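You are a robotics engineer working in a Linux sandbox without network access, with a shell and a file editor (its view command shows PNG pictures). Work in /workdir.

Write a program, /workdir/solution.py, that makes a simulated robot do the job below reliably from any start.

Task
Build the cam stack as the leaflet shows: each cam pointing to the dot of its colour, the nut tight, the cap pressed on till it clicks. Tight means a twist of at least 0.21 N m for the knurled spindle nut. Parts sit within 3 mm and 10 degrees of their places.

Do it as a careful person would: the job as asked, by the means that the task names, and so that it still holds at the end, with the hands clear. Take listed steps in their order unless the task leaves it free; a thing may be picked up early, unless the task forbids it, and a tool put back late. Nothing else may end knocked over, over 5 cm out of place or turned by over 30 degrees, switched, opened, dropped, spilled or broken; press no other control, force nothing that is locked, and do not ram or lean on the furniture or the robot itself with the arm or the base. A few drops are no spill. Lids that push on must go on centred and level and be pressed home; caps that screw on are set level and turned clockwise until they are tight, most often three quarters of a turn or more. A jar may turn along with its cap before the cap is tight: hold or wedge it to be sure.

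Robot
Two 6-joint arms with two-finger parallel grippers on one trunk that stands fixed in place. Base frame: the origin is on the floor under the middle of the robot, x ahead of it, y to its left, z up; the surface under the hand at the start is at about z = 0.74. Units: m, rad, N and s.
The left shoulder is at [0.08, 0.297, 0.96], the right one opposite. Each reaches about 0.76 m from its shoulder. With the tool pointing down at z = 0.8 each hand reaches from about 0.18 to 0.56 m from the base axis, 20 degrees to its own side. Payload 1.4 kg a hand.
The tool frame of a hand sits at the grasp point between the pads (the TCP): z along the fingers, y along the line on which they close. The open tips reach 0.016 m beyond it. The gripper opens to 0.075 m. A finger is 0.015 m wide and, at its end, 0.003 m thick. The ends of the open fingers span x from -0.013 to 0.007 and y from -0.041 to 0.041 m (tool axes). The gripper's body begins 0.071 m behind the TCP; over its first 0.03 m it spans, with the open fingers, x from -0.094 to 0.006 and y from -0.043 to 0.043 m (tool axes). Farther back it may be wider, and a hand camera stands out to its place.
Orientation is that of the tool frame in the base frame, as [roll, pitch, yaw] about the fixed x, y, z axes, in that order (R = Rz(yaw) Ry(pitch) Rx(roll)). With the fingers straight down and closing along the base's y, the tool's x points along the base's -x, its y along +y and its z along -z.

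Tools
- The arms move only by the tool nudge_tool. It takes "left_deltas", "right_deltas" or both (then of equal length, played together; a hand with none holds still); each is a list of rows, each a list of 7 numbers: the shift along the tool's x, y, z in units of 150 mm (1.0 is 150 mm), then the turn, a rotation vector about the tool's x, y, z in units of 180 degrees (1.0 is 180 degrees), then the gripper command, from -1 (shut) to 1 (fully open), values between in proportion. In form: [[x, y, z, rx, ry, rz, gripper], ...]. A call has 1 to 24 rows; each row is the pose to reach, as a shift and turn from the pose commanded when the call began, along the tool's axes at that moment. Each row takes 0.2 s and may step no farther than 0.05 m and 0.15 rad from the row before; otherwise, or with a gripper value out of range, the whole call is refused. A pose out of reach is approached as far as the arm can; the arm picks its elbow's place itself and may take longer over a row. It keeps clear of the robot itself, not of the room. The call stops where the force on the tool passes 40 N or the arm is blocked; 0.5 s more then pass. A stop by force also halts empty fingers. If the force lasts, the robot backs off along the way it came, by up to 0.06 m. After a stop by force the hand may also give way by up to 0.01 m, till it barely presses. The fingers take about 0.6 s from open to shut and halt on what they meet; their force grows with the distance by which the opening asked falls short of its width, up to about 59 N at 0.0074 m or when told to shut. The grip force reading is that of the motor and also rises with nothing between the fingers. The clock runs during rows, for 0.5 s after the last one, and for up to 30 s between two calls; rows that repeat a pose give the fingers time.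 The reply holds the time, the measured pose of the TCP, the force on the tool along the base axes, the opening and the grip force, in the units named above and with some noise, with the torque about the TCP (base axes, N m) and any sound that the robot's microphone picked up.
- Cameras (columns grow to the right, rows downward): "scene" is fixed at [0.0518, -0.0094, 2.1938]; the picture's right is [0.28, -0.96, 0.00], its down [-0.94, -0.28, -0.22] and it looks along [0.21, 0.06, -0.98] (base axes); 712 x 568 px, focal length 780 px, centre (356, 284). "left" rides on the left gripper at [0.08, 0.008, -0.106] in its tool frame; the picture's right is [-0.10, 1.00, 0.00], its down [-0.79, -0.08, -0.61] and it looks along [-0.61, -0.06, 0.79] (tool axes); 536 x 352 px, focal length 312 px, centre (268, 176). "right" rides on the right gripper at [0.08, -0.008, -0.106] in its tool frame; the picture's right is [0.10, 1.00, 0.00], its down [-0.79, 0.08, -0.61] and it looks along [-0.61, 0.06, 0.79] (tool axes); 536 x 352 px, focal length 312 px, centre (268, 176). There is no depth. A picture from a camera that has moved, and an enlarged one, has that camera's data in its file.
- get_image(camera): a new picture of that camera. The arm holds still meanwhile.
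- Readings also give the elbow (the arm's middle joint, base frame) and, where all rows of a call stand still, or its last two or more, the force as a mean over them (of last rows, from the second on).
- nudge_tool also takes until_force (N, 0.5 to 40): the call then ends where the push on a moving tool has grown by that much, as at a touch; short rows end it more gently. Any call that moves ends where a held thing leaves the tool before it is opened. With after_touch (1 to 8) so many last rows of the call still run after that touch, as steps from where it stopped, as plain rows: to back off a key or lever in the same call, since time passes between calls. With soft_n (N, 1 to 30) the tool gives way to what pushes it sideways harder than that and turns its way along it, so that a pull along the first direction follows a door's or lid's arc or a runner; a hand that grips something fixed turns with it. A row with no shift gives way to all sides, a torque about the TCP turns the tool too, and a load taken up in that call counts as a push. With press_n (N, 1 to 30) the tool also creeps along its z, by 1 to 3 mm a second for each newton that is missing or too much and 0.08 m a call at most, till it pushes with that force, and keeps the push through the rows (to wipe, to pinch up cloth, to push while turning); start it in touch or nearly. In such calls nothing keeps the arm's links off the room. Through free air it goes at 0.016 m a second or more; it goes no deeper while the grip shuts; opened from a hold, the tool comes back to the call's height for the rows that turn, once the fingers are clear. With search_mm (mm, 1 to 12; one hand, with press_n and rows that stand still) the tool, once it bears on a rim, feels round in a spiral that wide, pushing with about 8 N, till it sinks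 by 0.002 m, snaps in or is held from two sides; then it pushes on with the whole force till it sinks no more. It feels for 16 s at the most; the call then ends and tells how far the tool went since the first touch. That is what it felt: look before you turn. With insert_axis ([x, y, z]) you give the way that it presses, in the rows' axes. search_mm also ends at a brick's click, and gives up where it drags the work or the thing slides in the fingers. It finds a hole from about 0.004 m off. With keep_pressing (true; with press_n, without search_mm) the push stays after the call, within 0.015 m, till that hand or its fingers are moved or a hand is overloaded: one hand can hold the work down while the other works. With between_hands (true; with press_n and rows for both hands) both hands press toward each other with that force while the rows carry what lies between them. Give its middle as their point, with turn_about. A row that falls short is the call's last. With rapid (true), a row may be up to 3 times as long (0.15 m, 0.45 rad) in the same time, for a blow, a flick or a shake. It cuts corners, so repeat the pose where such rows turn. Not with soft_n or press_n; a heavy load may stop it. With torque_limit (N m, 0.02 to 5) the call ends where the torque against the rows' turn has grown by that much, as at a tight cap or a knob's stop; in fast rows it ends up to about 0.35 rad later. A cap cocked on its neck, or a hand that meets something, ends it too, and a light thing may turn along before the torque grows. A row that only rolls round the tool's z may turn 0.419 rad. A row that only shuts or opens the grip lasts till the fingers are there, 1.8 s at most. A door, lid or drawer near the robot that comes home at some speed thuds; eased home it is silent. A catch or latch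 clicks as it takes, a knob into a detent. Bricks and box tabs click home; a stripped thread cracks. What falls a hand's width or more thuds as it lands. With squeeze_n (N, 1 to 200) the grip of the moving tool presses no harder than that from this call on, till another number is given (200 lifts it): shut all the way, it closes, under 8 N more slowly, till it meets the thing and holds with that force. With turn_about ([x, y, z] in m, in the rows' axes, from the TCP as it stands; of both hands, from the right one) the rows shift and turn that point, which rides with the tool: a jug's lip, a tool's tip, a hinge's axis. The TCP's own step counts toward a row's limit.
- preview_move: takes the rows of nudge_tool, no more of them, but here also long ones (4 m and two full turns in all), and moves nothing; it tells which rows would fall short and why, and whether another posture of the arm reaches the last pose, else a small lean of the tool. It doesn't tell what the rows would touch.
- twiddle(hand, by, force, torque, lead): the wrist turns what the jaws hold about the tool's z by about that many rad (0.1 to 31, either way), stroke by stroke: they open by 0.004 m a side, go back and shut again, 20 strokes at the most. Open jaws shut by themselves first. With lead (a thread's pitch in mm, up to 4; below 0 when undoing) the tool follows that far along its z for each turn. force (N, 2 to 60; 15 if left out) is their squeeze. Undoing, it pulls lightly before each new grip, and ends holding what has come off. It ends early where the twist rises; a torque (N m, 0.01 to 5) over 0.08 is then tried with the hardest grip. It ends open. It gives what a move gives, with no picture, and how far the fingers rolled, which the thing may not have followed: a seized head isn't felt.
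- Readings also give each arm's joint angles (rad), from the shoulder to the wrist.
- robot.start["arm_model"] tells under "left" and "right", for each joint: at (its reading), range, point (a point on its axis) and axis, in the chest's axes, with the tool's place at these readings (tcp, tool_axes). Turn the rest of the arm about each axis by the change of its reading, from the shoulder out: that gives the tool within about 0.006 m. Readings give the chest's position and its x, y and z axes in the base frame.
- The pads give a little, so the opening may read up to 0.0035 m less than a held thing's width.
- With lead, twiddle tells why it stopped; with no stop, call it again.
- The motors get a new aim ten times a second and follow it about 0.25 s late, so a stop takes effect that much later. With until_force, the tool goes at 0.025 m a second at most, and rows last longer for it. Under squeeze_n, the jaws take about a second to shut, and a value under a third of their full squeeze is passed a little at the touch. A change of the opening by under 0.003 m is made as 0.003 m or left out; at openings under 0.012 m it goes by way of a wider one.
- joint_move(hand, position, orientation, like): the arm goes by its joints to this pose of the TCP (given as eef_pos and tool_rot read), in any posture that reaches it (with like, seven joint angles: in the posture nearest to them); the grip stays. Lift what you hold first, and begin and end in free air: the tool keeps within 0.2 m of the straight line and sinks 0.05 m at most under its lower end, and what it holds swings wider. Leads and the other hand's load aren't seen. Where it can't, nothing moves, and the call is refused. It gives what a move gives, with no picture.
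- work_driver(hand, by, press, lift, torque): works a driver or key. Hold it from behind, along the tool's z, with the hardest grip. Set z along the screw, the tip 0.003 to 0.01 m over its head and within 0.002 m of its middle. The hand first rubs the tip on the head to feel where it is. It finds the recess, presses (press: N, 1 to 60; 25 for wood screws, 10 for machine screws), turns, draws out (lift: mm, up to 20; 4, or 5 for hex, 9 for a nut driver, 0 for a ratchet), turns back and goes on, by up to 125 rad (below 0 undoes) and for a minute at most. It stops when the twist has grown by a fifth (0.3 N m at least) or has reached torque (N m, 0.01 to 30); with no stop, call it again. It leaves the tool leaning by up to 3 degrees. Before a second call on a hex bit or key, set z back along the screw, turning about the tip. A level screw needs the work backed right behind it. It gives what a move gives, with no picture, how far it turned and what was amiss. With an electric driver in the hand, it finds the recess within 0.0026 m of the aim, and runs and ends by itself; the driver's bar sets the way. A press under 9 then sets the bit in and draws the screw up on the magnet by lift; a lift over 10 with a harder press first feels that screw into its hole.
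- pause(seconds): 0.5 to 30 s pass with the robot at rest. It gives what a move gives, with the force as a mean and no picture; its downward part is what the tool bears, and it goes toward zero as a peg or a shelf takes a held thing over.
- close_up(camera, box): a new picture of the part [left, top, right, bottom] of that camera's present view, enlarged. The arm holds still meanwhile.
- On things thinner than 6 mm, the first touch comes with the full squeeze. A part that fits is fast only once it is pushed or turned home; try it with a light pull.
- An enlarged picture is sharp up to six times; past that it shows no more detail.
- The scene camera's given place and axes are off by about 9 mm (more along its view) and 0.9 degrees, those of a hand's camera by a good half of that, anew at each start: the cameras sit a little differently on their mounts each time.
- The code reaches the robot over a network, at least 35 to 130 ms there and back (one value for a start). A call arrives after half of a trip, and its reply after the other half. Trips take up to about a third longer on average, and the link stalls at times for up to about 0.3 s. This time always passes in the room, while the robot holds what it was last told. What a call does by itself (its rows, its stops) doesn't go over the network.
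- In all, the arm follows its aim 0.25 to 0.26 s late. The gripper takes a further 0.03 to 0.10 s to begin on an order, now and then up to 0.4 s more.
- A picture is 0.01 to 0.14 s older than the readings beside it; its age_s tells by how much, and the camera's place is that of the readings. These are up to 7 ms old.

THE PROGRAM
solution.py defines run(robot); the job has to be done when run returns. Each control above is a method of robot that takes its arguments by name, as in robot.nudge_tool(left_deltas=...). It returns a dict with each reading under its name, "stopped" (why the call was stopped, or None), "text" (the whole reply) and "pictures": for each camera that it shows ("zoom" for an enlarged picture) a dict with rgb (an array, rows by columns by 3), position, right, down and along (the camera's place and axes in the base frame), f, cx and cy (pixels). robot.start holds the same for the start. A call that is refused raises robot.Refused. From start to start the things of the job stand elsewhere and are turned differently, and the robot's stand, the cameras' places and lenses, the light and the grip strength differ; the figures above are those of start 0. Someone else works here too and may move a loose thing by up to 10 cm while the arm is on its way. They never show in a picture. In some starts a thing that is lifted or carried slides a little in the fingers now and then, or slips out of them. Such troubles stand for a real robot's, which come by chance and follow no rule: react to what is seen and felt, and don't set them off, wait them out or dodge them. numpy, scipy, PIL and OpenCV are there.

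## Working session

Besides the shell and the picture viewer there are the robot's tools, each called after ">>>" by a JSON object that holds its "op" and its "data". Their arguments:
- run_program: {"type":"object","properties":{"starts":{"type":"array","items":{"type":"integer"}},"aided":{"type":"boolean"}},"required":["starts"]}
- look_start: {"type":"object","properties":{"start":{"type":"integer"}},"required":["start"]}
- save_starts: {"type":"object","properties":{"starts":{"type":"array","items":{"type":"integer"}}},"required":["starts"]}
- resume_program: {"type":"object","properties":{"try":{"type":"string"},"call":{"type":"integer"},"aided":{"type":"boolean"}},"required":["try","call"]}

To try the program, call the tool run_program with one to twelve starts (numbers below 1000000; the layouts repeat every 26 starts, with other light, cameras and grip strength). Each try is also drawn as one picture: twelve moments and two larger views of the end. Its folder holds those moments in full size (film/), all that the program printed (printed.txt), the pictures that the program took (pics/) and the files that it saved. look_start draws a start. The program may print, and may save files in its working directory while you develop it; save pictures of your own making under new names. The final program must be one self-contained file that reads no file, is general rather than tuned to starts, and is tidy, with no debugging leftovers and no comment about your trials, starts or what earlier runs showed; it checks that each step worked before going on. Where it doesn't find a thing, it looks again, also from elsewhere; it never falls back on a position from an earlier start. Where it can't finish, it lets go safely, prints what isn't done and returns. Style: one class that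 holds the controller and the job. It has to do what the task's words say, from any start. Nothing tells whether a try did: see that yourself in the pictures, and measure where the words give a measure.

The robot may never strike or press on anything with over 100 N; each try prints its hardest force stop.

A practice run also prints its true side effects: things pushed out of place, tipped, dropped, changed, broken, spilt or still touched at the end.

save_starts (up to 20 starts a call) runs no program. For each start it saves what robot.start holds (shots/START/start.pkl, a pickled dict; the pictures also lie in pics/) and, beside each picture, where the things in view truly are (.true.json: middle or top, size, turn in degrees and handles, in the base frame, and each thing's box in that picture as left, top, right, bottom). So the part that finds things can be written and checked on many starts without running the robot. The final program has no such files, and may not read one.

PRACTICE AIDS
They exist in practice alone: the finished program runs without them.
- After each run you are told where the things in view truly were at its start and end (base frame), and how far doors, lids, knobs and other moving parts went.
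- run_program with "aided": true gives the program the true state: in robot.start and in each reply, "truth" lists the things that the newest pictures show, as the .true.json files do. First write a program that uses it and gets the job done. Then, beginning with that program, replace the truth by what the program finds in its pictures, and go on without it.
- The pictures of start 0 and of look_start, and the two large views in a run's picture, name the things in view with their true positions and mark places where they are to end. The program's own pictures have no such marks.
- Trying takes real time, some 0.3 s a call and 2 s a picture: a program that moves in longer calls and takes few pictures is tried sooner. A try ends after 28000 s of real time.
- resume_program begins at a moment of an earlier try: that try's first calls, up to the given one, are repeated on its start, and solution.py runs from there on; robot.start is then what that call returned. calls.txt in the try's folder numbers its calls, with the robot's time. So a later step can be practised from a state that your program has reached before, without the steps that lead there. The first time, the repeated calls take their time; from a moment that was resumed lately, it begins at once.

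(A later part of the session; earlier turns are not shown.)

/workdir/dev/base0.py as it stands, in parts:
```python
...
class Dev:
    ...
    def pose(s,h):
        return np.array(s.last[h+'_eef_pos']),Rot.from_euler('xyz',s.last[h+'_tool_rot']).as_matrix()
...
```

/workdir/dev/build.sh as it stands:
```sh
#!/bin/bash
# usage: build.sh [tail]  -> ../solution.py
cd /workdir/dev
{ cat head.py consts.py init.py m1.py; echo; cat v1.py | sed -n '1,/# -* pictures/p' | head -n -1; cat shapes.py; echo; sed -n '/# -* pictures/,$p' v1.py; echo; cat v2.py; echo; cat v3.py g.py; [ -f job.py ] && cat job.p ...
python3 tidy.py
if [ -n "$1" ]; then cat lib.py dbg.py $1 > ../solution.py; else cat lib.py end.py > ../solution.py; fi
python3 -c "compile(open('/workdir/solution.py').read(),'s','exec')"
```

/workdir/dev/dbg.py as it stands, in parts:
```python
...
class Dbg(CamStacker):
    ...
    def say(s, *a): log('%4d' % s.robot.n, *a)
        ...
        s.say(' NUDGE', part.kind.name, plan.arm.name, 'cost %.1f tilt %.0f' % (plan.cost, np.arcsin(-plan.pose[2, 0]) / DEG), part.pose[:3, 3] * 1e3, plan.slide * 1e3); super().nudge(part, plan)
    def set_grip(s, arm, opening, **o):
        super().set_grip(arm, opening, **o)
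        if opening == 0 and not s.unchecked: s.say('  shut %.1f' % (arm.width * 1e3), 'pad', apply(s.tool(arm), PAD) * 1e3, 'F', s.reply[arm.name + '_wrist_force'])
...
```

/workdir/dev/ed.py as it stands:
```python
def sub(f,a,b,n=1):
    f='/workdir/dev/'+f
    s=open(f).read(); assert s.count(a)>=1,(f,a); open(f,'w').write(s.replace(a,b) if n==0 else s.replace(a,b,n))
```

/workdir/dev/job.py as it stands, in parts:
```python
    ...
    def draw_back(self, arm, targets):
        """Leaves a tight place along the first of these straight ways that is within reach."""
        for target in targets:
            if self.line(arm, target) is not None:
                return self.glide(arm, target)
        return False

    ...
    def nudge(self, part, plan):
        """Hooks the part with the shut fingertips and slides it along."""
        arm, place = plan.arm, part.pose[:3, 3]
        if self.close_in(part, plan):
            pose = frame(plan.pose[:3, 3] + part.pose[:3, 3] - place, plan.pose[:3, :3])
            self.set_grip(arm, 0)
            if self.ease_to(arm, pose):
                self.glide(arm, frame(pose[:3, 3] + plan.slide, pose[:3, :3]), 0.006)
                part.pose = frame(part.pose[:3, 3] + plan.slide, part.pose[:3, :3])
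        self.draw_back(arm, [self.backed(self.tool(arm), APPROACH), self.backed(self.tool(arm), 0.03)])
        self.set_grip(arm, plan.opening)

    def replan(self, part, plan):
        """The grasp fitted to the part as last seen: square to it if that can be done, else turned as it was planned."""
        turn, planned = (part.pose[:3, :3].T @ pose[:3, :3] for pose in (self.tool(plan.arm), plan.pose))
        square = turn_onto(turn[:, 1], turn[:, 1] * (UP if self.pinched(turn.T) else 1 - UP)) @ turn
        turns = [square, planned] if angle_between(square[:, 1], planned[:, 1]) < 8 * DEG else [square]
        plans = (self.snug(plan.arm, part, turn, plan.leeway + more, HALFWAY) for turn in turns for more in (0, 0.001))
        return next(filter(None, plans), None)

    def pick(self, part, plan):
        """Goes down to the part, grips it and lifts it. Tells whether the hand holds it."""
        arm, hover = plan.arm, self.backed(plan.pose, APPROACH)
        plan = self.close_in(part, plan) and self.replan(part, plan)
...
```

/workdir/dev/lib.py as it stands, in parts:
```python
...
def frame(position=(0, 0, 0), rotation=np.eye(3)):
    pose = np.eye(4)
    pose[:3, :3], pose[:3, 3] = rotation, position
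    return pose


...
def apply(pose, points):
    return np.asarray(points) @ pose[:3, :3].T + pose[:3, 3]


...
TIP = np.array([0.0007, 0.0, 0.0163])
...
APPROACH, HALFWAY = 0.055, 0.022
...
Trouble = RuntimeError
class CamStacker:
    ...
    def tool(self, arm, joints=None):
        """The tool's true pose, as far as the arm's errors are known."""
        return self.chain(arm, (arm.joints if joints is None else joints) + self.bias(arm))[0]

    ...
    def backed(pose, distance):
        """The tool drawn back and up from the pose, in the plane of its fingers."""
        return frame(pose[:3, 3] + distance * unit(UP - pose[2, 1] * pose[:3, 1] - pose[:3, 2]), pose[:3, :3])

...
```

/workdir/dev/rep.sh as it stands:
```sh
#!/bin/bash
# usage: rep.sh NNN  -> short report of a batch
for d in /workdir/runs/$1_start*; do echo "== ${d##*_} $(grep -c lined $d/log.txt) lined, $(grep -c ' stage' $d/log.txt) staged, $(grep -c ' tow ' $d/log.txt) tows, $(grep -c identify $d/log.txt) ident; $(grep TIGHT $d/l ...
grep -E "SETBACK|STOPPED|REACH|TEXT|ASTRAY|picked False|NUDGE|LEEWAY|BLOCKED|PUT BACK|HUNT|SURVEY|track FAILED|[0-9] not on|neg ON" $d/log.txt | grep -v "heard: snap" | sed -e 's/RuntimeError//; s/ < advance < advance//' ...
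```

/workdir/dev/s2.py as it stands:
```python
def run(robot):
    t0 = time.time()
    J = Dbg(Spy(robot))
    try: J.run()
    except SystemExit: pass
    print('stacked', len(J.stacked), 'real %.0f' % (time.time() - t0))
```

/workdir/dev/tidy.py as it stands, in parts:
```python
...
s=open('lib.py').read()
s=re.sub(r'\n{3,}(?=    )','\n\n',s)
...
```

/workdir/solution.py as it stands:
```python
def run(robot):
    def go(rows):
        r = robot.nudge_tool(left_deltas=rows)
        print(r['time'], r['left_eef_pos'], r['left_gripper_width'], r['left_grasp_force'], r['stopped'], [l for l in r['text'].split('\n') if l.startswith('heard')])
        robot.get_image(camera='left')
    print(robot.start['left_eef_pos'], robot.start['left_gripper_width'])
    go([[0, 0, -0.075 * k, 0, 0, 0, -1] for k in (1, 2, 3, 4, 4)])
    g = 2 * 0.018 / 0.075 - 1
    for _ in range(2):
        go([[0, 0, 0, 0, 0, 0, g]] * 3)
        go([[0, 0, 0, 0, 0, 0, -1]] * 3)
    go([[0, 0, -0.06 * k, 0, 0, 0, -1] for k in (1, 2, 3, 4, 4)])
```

View /tmp/a.png

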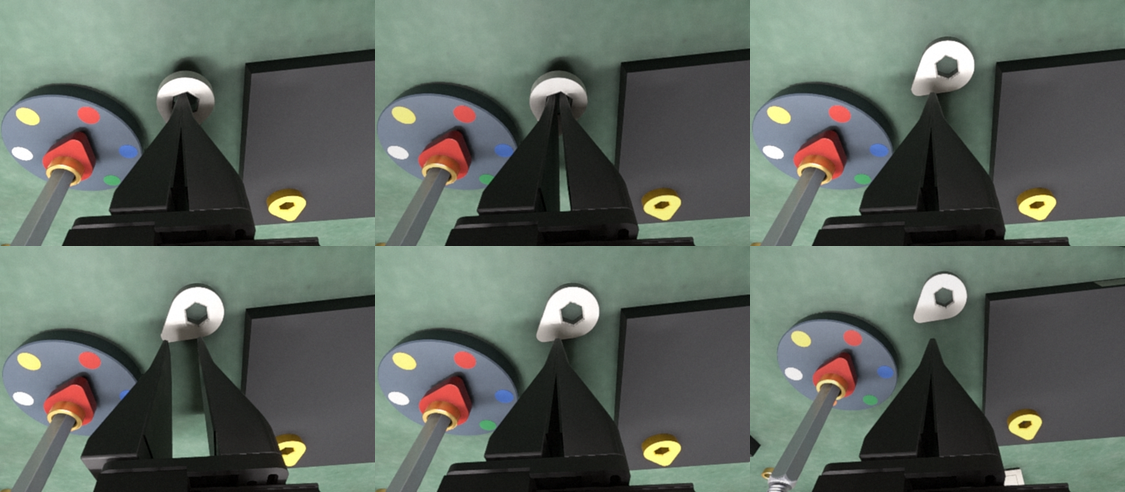

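```bash
cd /workdir/dev; python3 - <<'EOF'
from ed import sub
sub('job.py','''                part.pose = frame(part.pose[:3, 3] + plan.slide, part.pose[:3, :3])
        self.draw_back(arm, [self.backed(self.tool(arm), APPROACH), self.backed(self.tool(arm), 0.03)])
        self.set_grip(arm, plan.opening)
''','''                part.pose = frame(part.pose[:3, 3] + plan.slide, part.pose[:3, :3])
            self.unhook(arm)
        self.draw_back(arm, [self.backed(self.tool(arm), 0.04), self.backed(self.tool(arm), 0.02)])
        self.set_grip(arm, plan.opening)

    def unhook(self, arm):
        """Lifts the shut fingertips off a part. One that clings to them stalls their opening, and comes off as they shut."""
        for lift in (0.012, 0.005, 0.005, 0.005, 0.005):
            self.draw_back(arm, [self.backed(self.tool(arm), lift)])
            self.set_grip(arm, 0.018)
            if arm.width > 0.015:
                return
            self.set_grip(arm, 0)
        raise Trouble('a part clings to the fingers')
''')
sub('dbg.py','''    def set_grip(s, arm, opening, **o):
''','''    def unhook(s, arm):
        n = s.robot.n; super().unhook(arm); s.say('  unhooked' if s.robot.n - n < 3 else '  CLUNG', s.robot.n - n, apply(s.tool(arm), TIP) * 1e3)
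    def set_grip(s, arm, opening, **o):
''')
sub('rep.sh','SETBACK|','SETBACK|CLUNG|')
EOF
./build.sh s2.py; cd ../runs; grep -E "shut" 046_start152/log.txt | tail -5; awk '$1>=536 && $1<=544' 046_start152/calls.txt; cd ../dev; ./rep.sh 046 120 5 | grep -v NUDGE
```

```text
 468   shut 34.4 pad [503.9 309.9 765. ] F [-2.3, -0.3, 4.0]
 501   shut 30.4 pad [ 579.1 -282.5  770.1] F [-0.4, 0.6, 1.2]
 664   shut 16.4 pad [ 599.2 -342.5  767.7] F [0.8, -0.5, 2.0]
 698   shut 28.8 pad [ 449.3 -425.5  755.4] F [-4.1, 2.2, 4.0]
 718   shut 28.4 pad [ 389.8 -445.8  752. ] F [-2.4, 0.7, 0.1]
536 903.3 s nudge_tool
537 908.3 s nudge_tool
538 909.7 s nudge_tool
539 914.5 s nudge_tool
540 915.8 s nudge_tool
541 917.0 s nudge_tool
542 918.5 s nudge_tool
543 920.0 s nudge_tool
544 921.1 s nudge_tool
== start148 27 lined, 5 staged, 1 tows, 21 ident; TIGHTENED 0.34 idle 0.11 left lean 6 
== start152 27 lined, 4 staged, 1 tows, 20 ident; TIGHTENED 0.34 idle 0.10 left lean 3 
 406   BLOCKED [3.3 -2.6 13.7|-0.7 -1.2 0.1]
 407  picked False width 35.6 
 543 SETBACK ('the fingers missed the nut') take_nut < run_down < screw_nut < check_step
== start156 25 lined, 2 staged, 1 tows, 20 ident; TIGHTENED 0.31 idle 0.09 left lean 3 
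== start157 25 lined, 1 staged, 1 tows, 28 ident; TIGHTENED 0.34 idle 0.12 right lean 3 
  69  picked False width 48.0 
 345 PUT BACK
 345  picked False width 36.4 
 503   BLOCKED centre [4.3 -0.9 3.4|-0.2 -0.9 -1.2]
== start160 4 lined, 0 staged, 1 tows, 6 ident; 
 140 HUNT white
 140 SURVEY
  TEXT 157 heard: thud, thud, thud
 185 SETBACK ('the white is not to be seen') hunt < hunt < fetch
== start165 25 lined, 1 staged, 1 tows, 17 ident; TIGHTENED 0.34 idle 0.09 right lean 3 
 124  picked False width 47.9 
 159   BLOCKED [2.3 -0.0 15.5|0.1 -0.8 -0.0]
 160  picked False width 35.7 
 284  pick ring right LEEWAY 2 cost 5.7 tilt 24 span 9 elbow 2.80 [ 247.6 -345.7  752. ]
  REACH 285 right hand out of reach, approached as far as the arm can: row 5 (row 5: the arm would meet the robot's body
== start166 26 lined, 1 staged, 1 tows, 18 ident; TIGHTENED 0.36 idle 0.10 left lean 3 
== start167 27 lined, 3 staged, 1 tows, 18 ident; TIGHTENED 0.33 idle 0.11 left lean 6 
== start171 26 lined, 2 staged, 1 tows, 22 ident; TIGHTENED 0.33 idle 0.11 left lean 3 
 120  picked False width 36.6 
 437 HUNT orange
== start176 27 lined, 2 staged, 1 tows, 23 ident; TIGHTENED 0.34 idle 0.10 left lean 3 
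 393   BLOCKED [4.5 -0.6 12.3|0.1 -1.1 0.1]
 394  picked False width 48.4 
== start179 28 lined, 1 staged, 1 tows, 16 ident; TIGHTENED 0.35 idle 0.12 left lean 12 
== start180 25 lined, 3 staged, 1 tows, 32 ident; TIGHTENED 0.35 idle 0.11 right lean 3 
```

```bash
cd /workdir/dev && ls && wc -l ../solution.py && cat build.sh && cat rep.sh
```

```text
a4.py
base0.py
build.sh
c1.py
c2.py
c3.py
c4.py
c5.py
camcol0.pkl
camcol1.pkl
col.py
col2.py
col3.py
colours.pkl
consts.py
dbg.py
e1.py
e2.py
e3.py
e4.py
e5.py
ed.py
end.py
f1.py
f2.py
f3.py
f4.py
fingers.pkl
g.py
head.py
init.py
job.py
k1.py
k2.py
k3.py
k4.py
k5.py
k6.py
k7.py
kin0.py
lib.py
lint.py
m1.py
mc.py
mk.sh
mont.py
o1.py
o10.py
o11.py
o12.py
o13.py
o14.py
o15.py
o16.py
o17.py
o18.py
o19.py
o2.py
o20.py
o3.py
o4.py
o5.py
o6.py
o7.py
o8.py
o9.py
off.py
p1.py
p2.py
p3.py
p4.py
p5.py
partobs.pkl
q1.py
q2.py
q3.py
reg.py
rep.sh
rp.py
s1.py
s2.py
s3.py
s4.py
shapes.py
shapes_dev.py
st1.py
standfits.pkl
standfits2.pkl
t0.py
t1.py
t78.py
tidy.py
top.py
v1.py
v2.py
v3.py
vis.py
2309 ../solution.py
#!/bin/bash
# usage: build.sh [tail]  -> ../solution.py
cd /workdir/dev
{ cat head.py consts.py init.py m1.py; echo; cat v1.py | sed -n '1,/# -* pictures/p' | head -n -1; cat shapes.py; echo; sed -n '/# -* pictures/,$p' v1.py; echo; cat v2.py; echo; cat v3.py g.py; [ -f job.py ] && cat job.py; } > lib.py
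python3 tidy.py
if [ -n "$1" ]; then cat lib.py dbg.py $1 > ../solution.py; else cat lib.py end.py > ../solution.py; fi
python3 -c "compile(open('/workdir/solution.py').read(),'s','exec')"
#!/bin/bash
# usage: rep.sh NNN  -> short report of a batch
for d in /workdir/runs/$1_start*; do echo "== ${d##*_} $(grep -c lined $d/log.txt) lined, $(grep -c ' stage' $d/log.txt) staged, $(grep -c ' tow ' $d/log.txt) tows, $(grep -c identify $d/log.txt) ident; $(grep TIGHT $d/log.txt | cut -c6- | tr '\n' ' ')"
grep -E "SETBACK|CLUNG|STOPPED|REACH|TEXT|ASTRAY|picked False|NUDGE|LEEWAY|BLOCKED|PUT BACK|HUNT|SURVEY|track FAILED|[0-9] not on|neg ON" $d/log.txt | grep -v "heard: snap" | sed -e 's/RuntimeError//; s/ < advance < advance//' | cut -c1-${2:-150} | head -${3:-12}; done
```

```bash
cd /workdir/dev && cat s2.py && cat dbg.py | head -150
```

```text
def run(robot):
    t0 = time.time()
    J = Dbg(Spy(robot))
    try: J.run()
    except SystemExit: pass
    print('stacked', len(J.stacked), 'real %.0f' % (time.time() - t0))


import pickle, time, traceback, functools
from PIL import Image
np.set_printoptions(precision=1, suppress=True, linewidth=200)
class Spy:
    def __init__(s, robot):
        s.r = robot; s.start = robot.start; s.Refused = robot.Refused; s.last = robot.start.get('truth'); s.n = 0; s.t = 0
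    def __getattr__(s, name):
        def call(**k):
            r = getattr(s.r, name)(**k); s.n += 1; s.t = r.get('time', s.t)
            if r.get('truth'): s.last = r['truth']
            if r.get('stopped'): log('  STOPPED', s.n, r['stopped'])
            for line in r.get('text', '').split('\n'):
                if 'out of reach' in line: log('  REACH', s.n, line[:200])
                if name == 'nudge_tool' and not line.startswith(('left', 'right', 'chest', 'time', 'stop')): log('  TEXT', s.n, line[:150])
            return r
        return call
LOG = open('log.txt', 'w')
def log(*a):
    print(*a, file=LOG, flush=True)
def slim(view):
    return dict(rgb=view.rgb, f=view.f, centre=view.centre, pose=view.pose, free=np.packbits(view.free), arm=view.arm.name, joints=view.joints, cast=view.arm.cast)
def six(e):
    return '[%.1f %.1f %.1f|%.1f %.1f %.1f]' % (*(e[:3] * 1e3), *(e[3:] / DEG))
class Dbg(CamStacker):
    truths = []
    def say(s, *a): log('%4d' % s.robot.n, *a)
    def snap(s, view, items, tag, others=()):
        im = np.ascontiguousarray(view.rgb).astype(np.uint8).copy()
        for shape, pose in items:
            idx, rim = s.visible(shape, pose, view.pose[:3, 3], others)
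            px, n, l, j, ins = s.outline(view, shape, pose, idx)
            for p, r in zip(px[ins], rim[ins]): cv2.circle(im, tuple(np.rint(p * 16).astype(int)), 8, (255, 0, 255) if r else (0, 255, 255), -1, cv2.LINE_AA, 4)
        cv2.putText(im, '%d %s' % (s.robot.n, tag), (3, 14), 0, .5, (255, 255, 255))
        Image.fromarray(im).save('d%04d_%s.jpg' % (s.robot.n, tag.split()[0]), quality=85)
    def drive(s, arm, aims, **o):
        ok = super().drive(arm, aims, **o)
        if np.abs(arm.joints - aims[-1]).max() > 0.12 and not arm.push: s.say('  ASTRAY', len(aims), (arm.joints - aims[-1]) / DEG, [l for l in s.reply['text'].split('\n') if not l.startswith(('left_', 'right_', 'chest'))])
        return ok
    def checkpoint(s, tag):
        state = {k: v for k, v in vars(s).items() if k not in ('robot', 'reply', 'last_view', 'verbose', 'setbacks')}
        for k in s.kinds.values(): k.t, k.templates = k.templates, None
        ts = [vars(k).pop('t') for k in s.kinds.values()]
        pickle.dump(state, open('ck_%04d_%s.pkl' % (s.robot.n, tag), 'wb'))
        for k, t in zip(s.kinds.values(), ts): k.templates = t
    @classmethod
    def restore(cls, robot, path):
        s = cls.__new__(cls); vars(s).update(pickle.load(open(path, 'rb'))); s.robot = Spy(robot); s.reply = robot.start
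        vars(s).setdefault('surveys', 1); vars(s).setdefault('fumbles', 0); s.board = s.board_shape()
        for k, new in zip(s.kinds.values(), s.make_kinds().values()): vars(k).update(vars(new))
        for a in s.arms: vars(a).setdefault('lean', 0); a.held and vars(a.held).setdefault('span', 2 * a.held.kind.radius)
        s.robot.n = int(path.split('ck_')[-1][:4]); return s
    def advance(s):
        s.checkpoint('%d%s' % (len(s.stacked), 'h' if s.hand.held else 'u' if s.unchecked else '')); super().advance()
    def recover(s):
        s.checkpoint('%dr' % len(s.stacked)); super().recover()
    def attempt(s, action):
        def wrapped():
            try: action()
            except Exception as e:
                s.say('SETBACK', repr(e), ' < '.join(f.name for f in traceback.extract_tb(e.__traceback__)[:0:-1]))
                if not isinstance(e, Trouble): log(traceback.format_exc())
                s.setbacks = getattr(s, 'setbacks', 0) + 1
                if s.setbacks > 5: raise SystemExit
                raise
        return super().attempt(wrapped)
    def add_to_assembly(s):
        super().add_to_assembly()
        s.say('DONE', ORDER[len(s.stacked) - 1], 't %.0f' % s.robot.t)
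        if len(s.stacked) < 14 and s.last_view is not None:
            look = s.look; s.look = lambda *a: s.last_view; s.negative = True
            kind, seat = s.seat(); ledge = LEDGES[kind.name] + kind.half
            try: s.sight_height(s.hand, np.r_[np.arange(seat[2, 3], min(ledge, seat[2, 3] + 0.012), 0.005)])
            finally: del s.look; s.negative = False
    negative = False
    last_view = None
    def map_table(s, views):
        first = s.bare is None
        super().map_table(views)
        if first:
            pickle.dump(dict(views=[slim(v) for v in views], errors=s.errors, doubt=s.doubt, truths=s.truths, start=s.robot.start, joints=[a.joints for a in s.arms]), open('state.pkl', 'wb'))
    def look(s, arm, points=None, pad=12):
        v = super().look(arm, points, pad); s.truths.append(s.robot.last); s.last_view = v; return v
    def learn(s, view, found, target, expected=None, loose=np.zeros(6)):
        views = [view]
        e = gap(found.pose, s.stand if target == 'stand' else expected)
        ok = super().learn(view, found, target, expected, loose)
        s.say('   learn', views[0].arm.name, target, '%.2f/%.2f' % (found.score, found.seen), six(e), '' if ok else 'REJECTED')
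        if target == 'stand': s.snap(views[0], [(s.assembly, s.stand)] + s.screens(views[0].arm), 'stand %.2f' % found.score, s.screens(views[0].arm))
        return ok
    def track_stand(s, view, pose=None):
        ok = super().track_stand(view, pose); views = [view]
        if not ok: s.say('   track FAILED'); s.snap(views[0], [(s.assembly, s.stand)], 'trackfail')
        return ok
    def refit(s, view, kind, pose, prior=ROUGH_PRIOR):
        f = super().refit(view, kind, pose, prior)
        s.say('   refit', kind.name, '%.2f' % f.score, six(gap(f.pose, pose))); s.snap(view, [(kind.shape, f.pose)], 'refit %.2f' % f.score); return f
    def identify(s, view, point, names, slack, pixels=None):
        p = super().identify(view, point, names, slack, pixels)
        if pixels is None:
            s.say('  identify', ' '.join('%s %.2f' % (n, g.merit) for n, g in p.guesses.items()), (s.middle(p) - point) * 1e3, 'tilt %.0f' % (np.arccos(p.pose[2, 2]) / DEG))
            s.snap(view, [(p.kind.shape, p.found.pose)] + [(s.board_shape(), b) for b in s.boards], 'ident %s %.2f' % (p.kind.name, p.merit))
        return p
    def pick(s, part, plan):
        s.say(' pick', part.kind.name, plan.arm.name, 'LEEWAY %.0f' % (plan.leeway * 1e3) if plan.leeway else '', 'cost %.1f tilt %.0f span %.0f elbow %.2f' % (plan.cost, np.arcsin(-plan.pose[2, 0]) / DEG, plan.span * 1e3, s.solve(plan.arm, plan.pose, -1)[2]), part.pose[:3, 3] * 1e3)
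        ok = super().pick(part, plan); s.say(' picked', ok, 'width %.1f' % (plan.arm.width * 1e3), plan.arm.held.grasp[:3, 3] * 1e3 if ok else ''); return ok
    def nudge(s, part, plan):
        s.say(' NUDGE', part.kind.name, plan.arm.name, 'cost %.1f tilt %.0f' % (plan.cost, np.arcsin(-plan.pose[2, 0]) / DEG), part.pose[:3, 3] * 1e3, plan.slide * 1e3); super().nudge(part, plan)
    def unhook(s, arm):
        n = s.robot.n; super().unhook(arm); s.say('  unhooked' if s.robot.n - n < 3 else '  CLUNG', s.robot.n - n, apply(s.tool(arm), TIP) * 1e3)
    def set_grip(s, arm, opening, **o):
        super().set_grip(arm, opening, **o)
        if opening == 0 and not s.unchecked: s.say('  shut %.1f' % (arm.width * 1e3), 'pad', apply(s.tool(arm), PAD) * 1e3, 'F', s.reply[arm.name + '_wrist_force'])
    def ease_to(s, arm, pose):
        ok = super().ease_to(arm, pose); s.say('  eased' if ok else '  BLOCKED', six(gap(s.tool(arm), pose))); return ok
    def centre_pads(s, arm, pose):
        ok = super().centre_pads(arm, pose); s.say('  centred' if ok else '  BLOCKED centre', six(gap(s.tool(arm) @ frame(PAD), pose @ frame(PAD)))); return ok
    def lift(s, arm, part, span):
        s.say('  gripped', (inverse(s.tool(arm)) @ part.pose)[:3, 3] * 1e3); ok = super().lift(arm, part, span)
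        if not ok: s.say('PUT BACK')
        return ok
    def hunt(s):
        s.say('HUNT', ORDER[len(s.stacked)]); return super().hunt()
    def survey(s):
        if s.surveys: s.say('SURVEY')
        super().survey()
    def stage(s, arm):
        s.say(' stage'); super().stage(arm)
    def tow(s, arm, *a):
        s.say(' tow', arm.name, s.stand[:2, 3] * 1e3, s.plan_drag() * 1e3); super().tow(arm, *a); s.say(' towed', s.stand[:2, 3] * 1e3)
    def place(s, arm, yaw):
        s.say(' place', arm.held.name, arm.name, 'slant %.0f' % (s.slant(arm.held.grasp) / DEG), arm.held.grasp[:3, 3] * 1e3); super().place(arm, yaw)
    def line_up(s, arm, *a):
        n = s.robot.n; pose = super().line_up(arm, *a); g = arm.held.grasp
        s.say('  lined', s.robot.n - n, six(gap(s.tool(arm) @ g, pose @ g))); return pose
    def slide_to(s, arm, pose, height):
        h = super().slide_to(arm, pose, height); g = arm.held.grasp; e = gap(s.tool(arm) @ g, pose @ g); e[2] = h - height
        s.say('  slid to %.1f' % (height * 1e3), six(e), 'F', s.reply[arm.name + '_wrist_force'][2]); return h
    def sight_height(s, arm, heights):
        fit = s.fit; last = []
        s.fit = lambda *a, **k: (last.append((a, fit(*a, **k))), last[-1][1])[1]
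        try: pose = super().sight_height(arm, heights)
        finally: del s.fit
        a, f = max(last, key=lambda x: x[1].score); s.say(('neg ' if s.negative else '') + ('ON SPINDLE' if pose is not None else 'not on spindle'), ORDER[len(s.stacked)], '%.2f' % f.score, six(gap(inverse(s.stand) @ f.pose, s.seat()[1])))
        if not s.negative: s.snap(a[0][0], [(a[1], f.pose)], 'seat %.2f' % f.score, [(s.assembly, s.stand)])
        return pose
    def swivel(s, arm, height, swing, free=False):
        t = super().swivel(arm, height, swing, free)
        if not free: s.say('  swivel %.0f twist %.2f push %.0f/%.0f' % (swing / DEG, t, arm.push, s.reply[arm.name + '_wrist_force'][2]), six(gap(s.tool(arm), s.upright(arm, height, swing))))
```

```bash
cd /workdir/dev && ./build.sh s2.py && echo built && cp -r /workdir/dev /workdir/dev_bak_048 && echo ok
```

```text
built
ok
```

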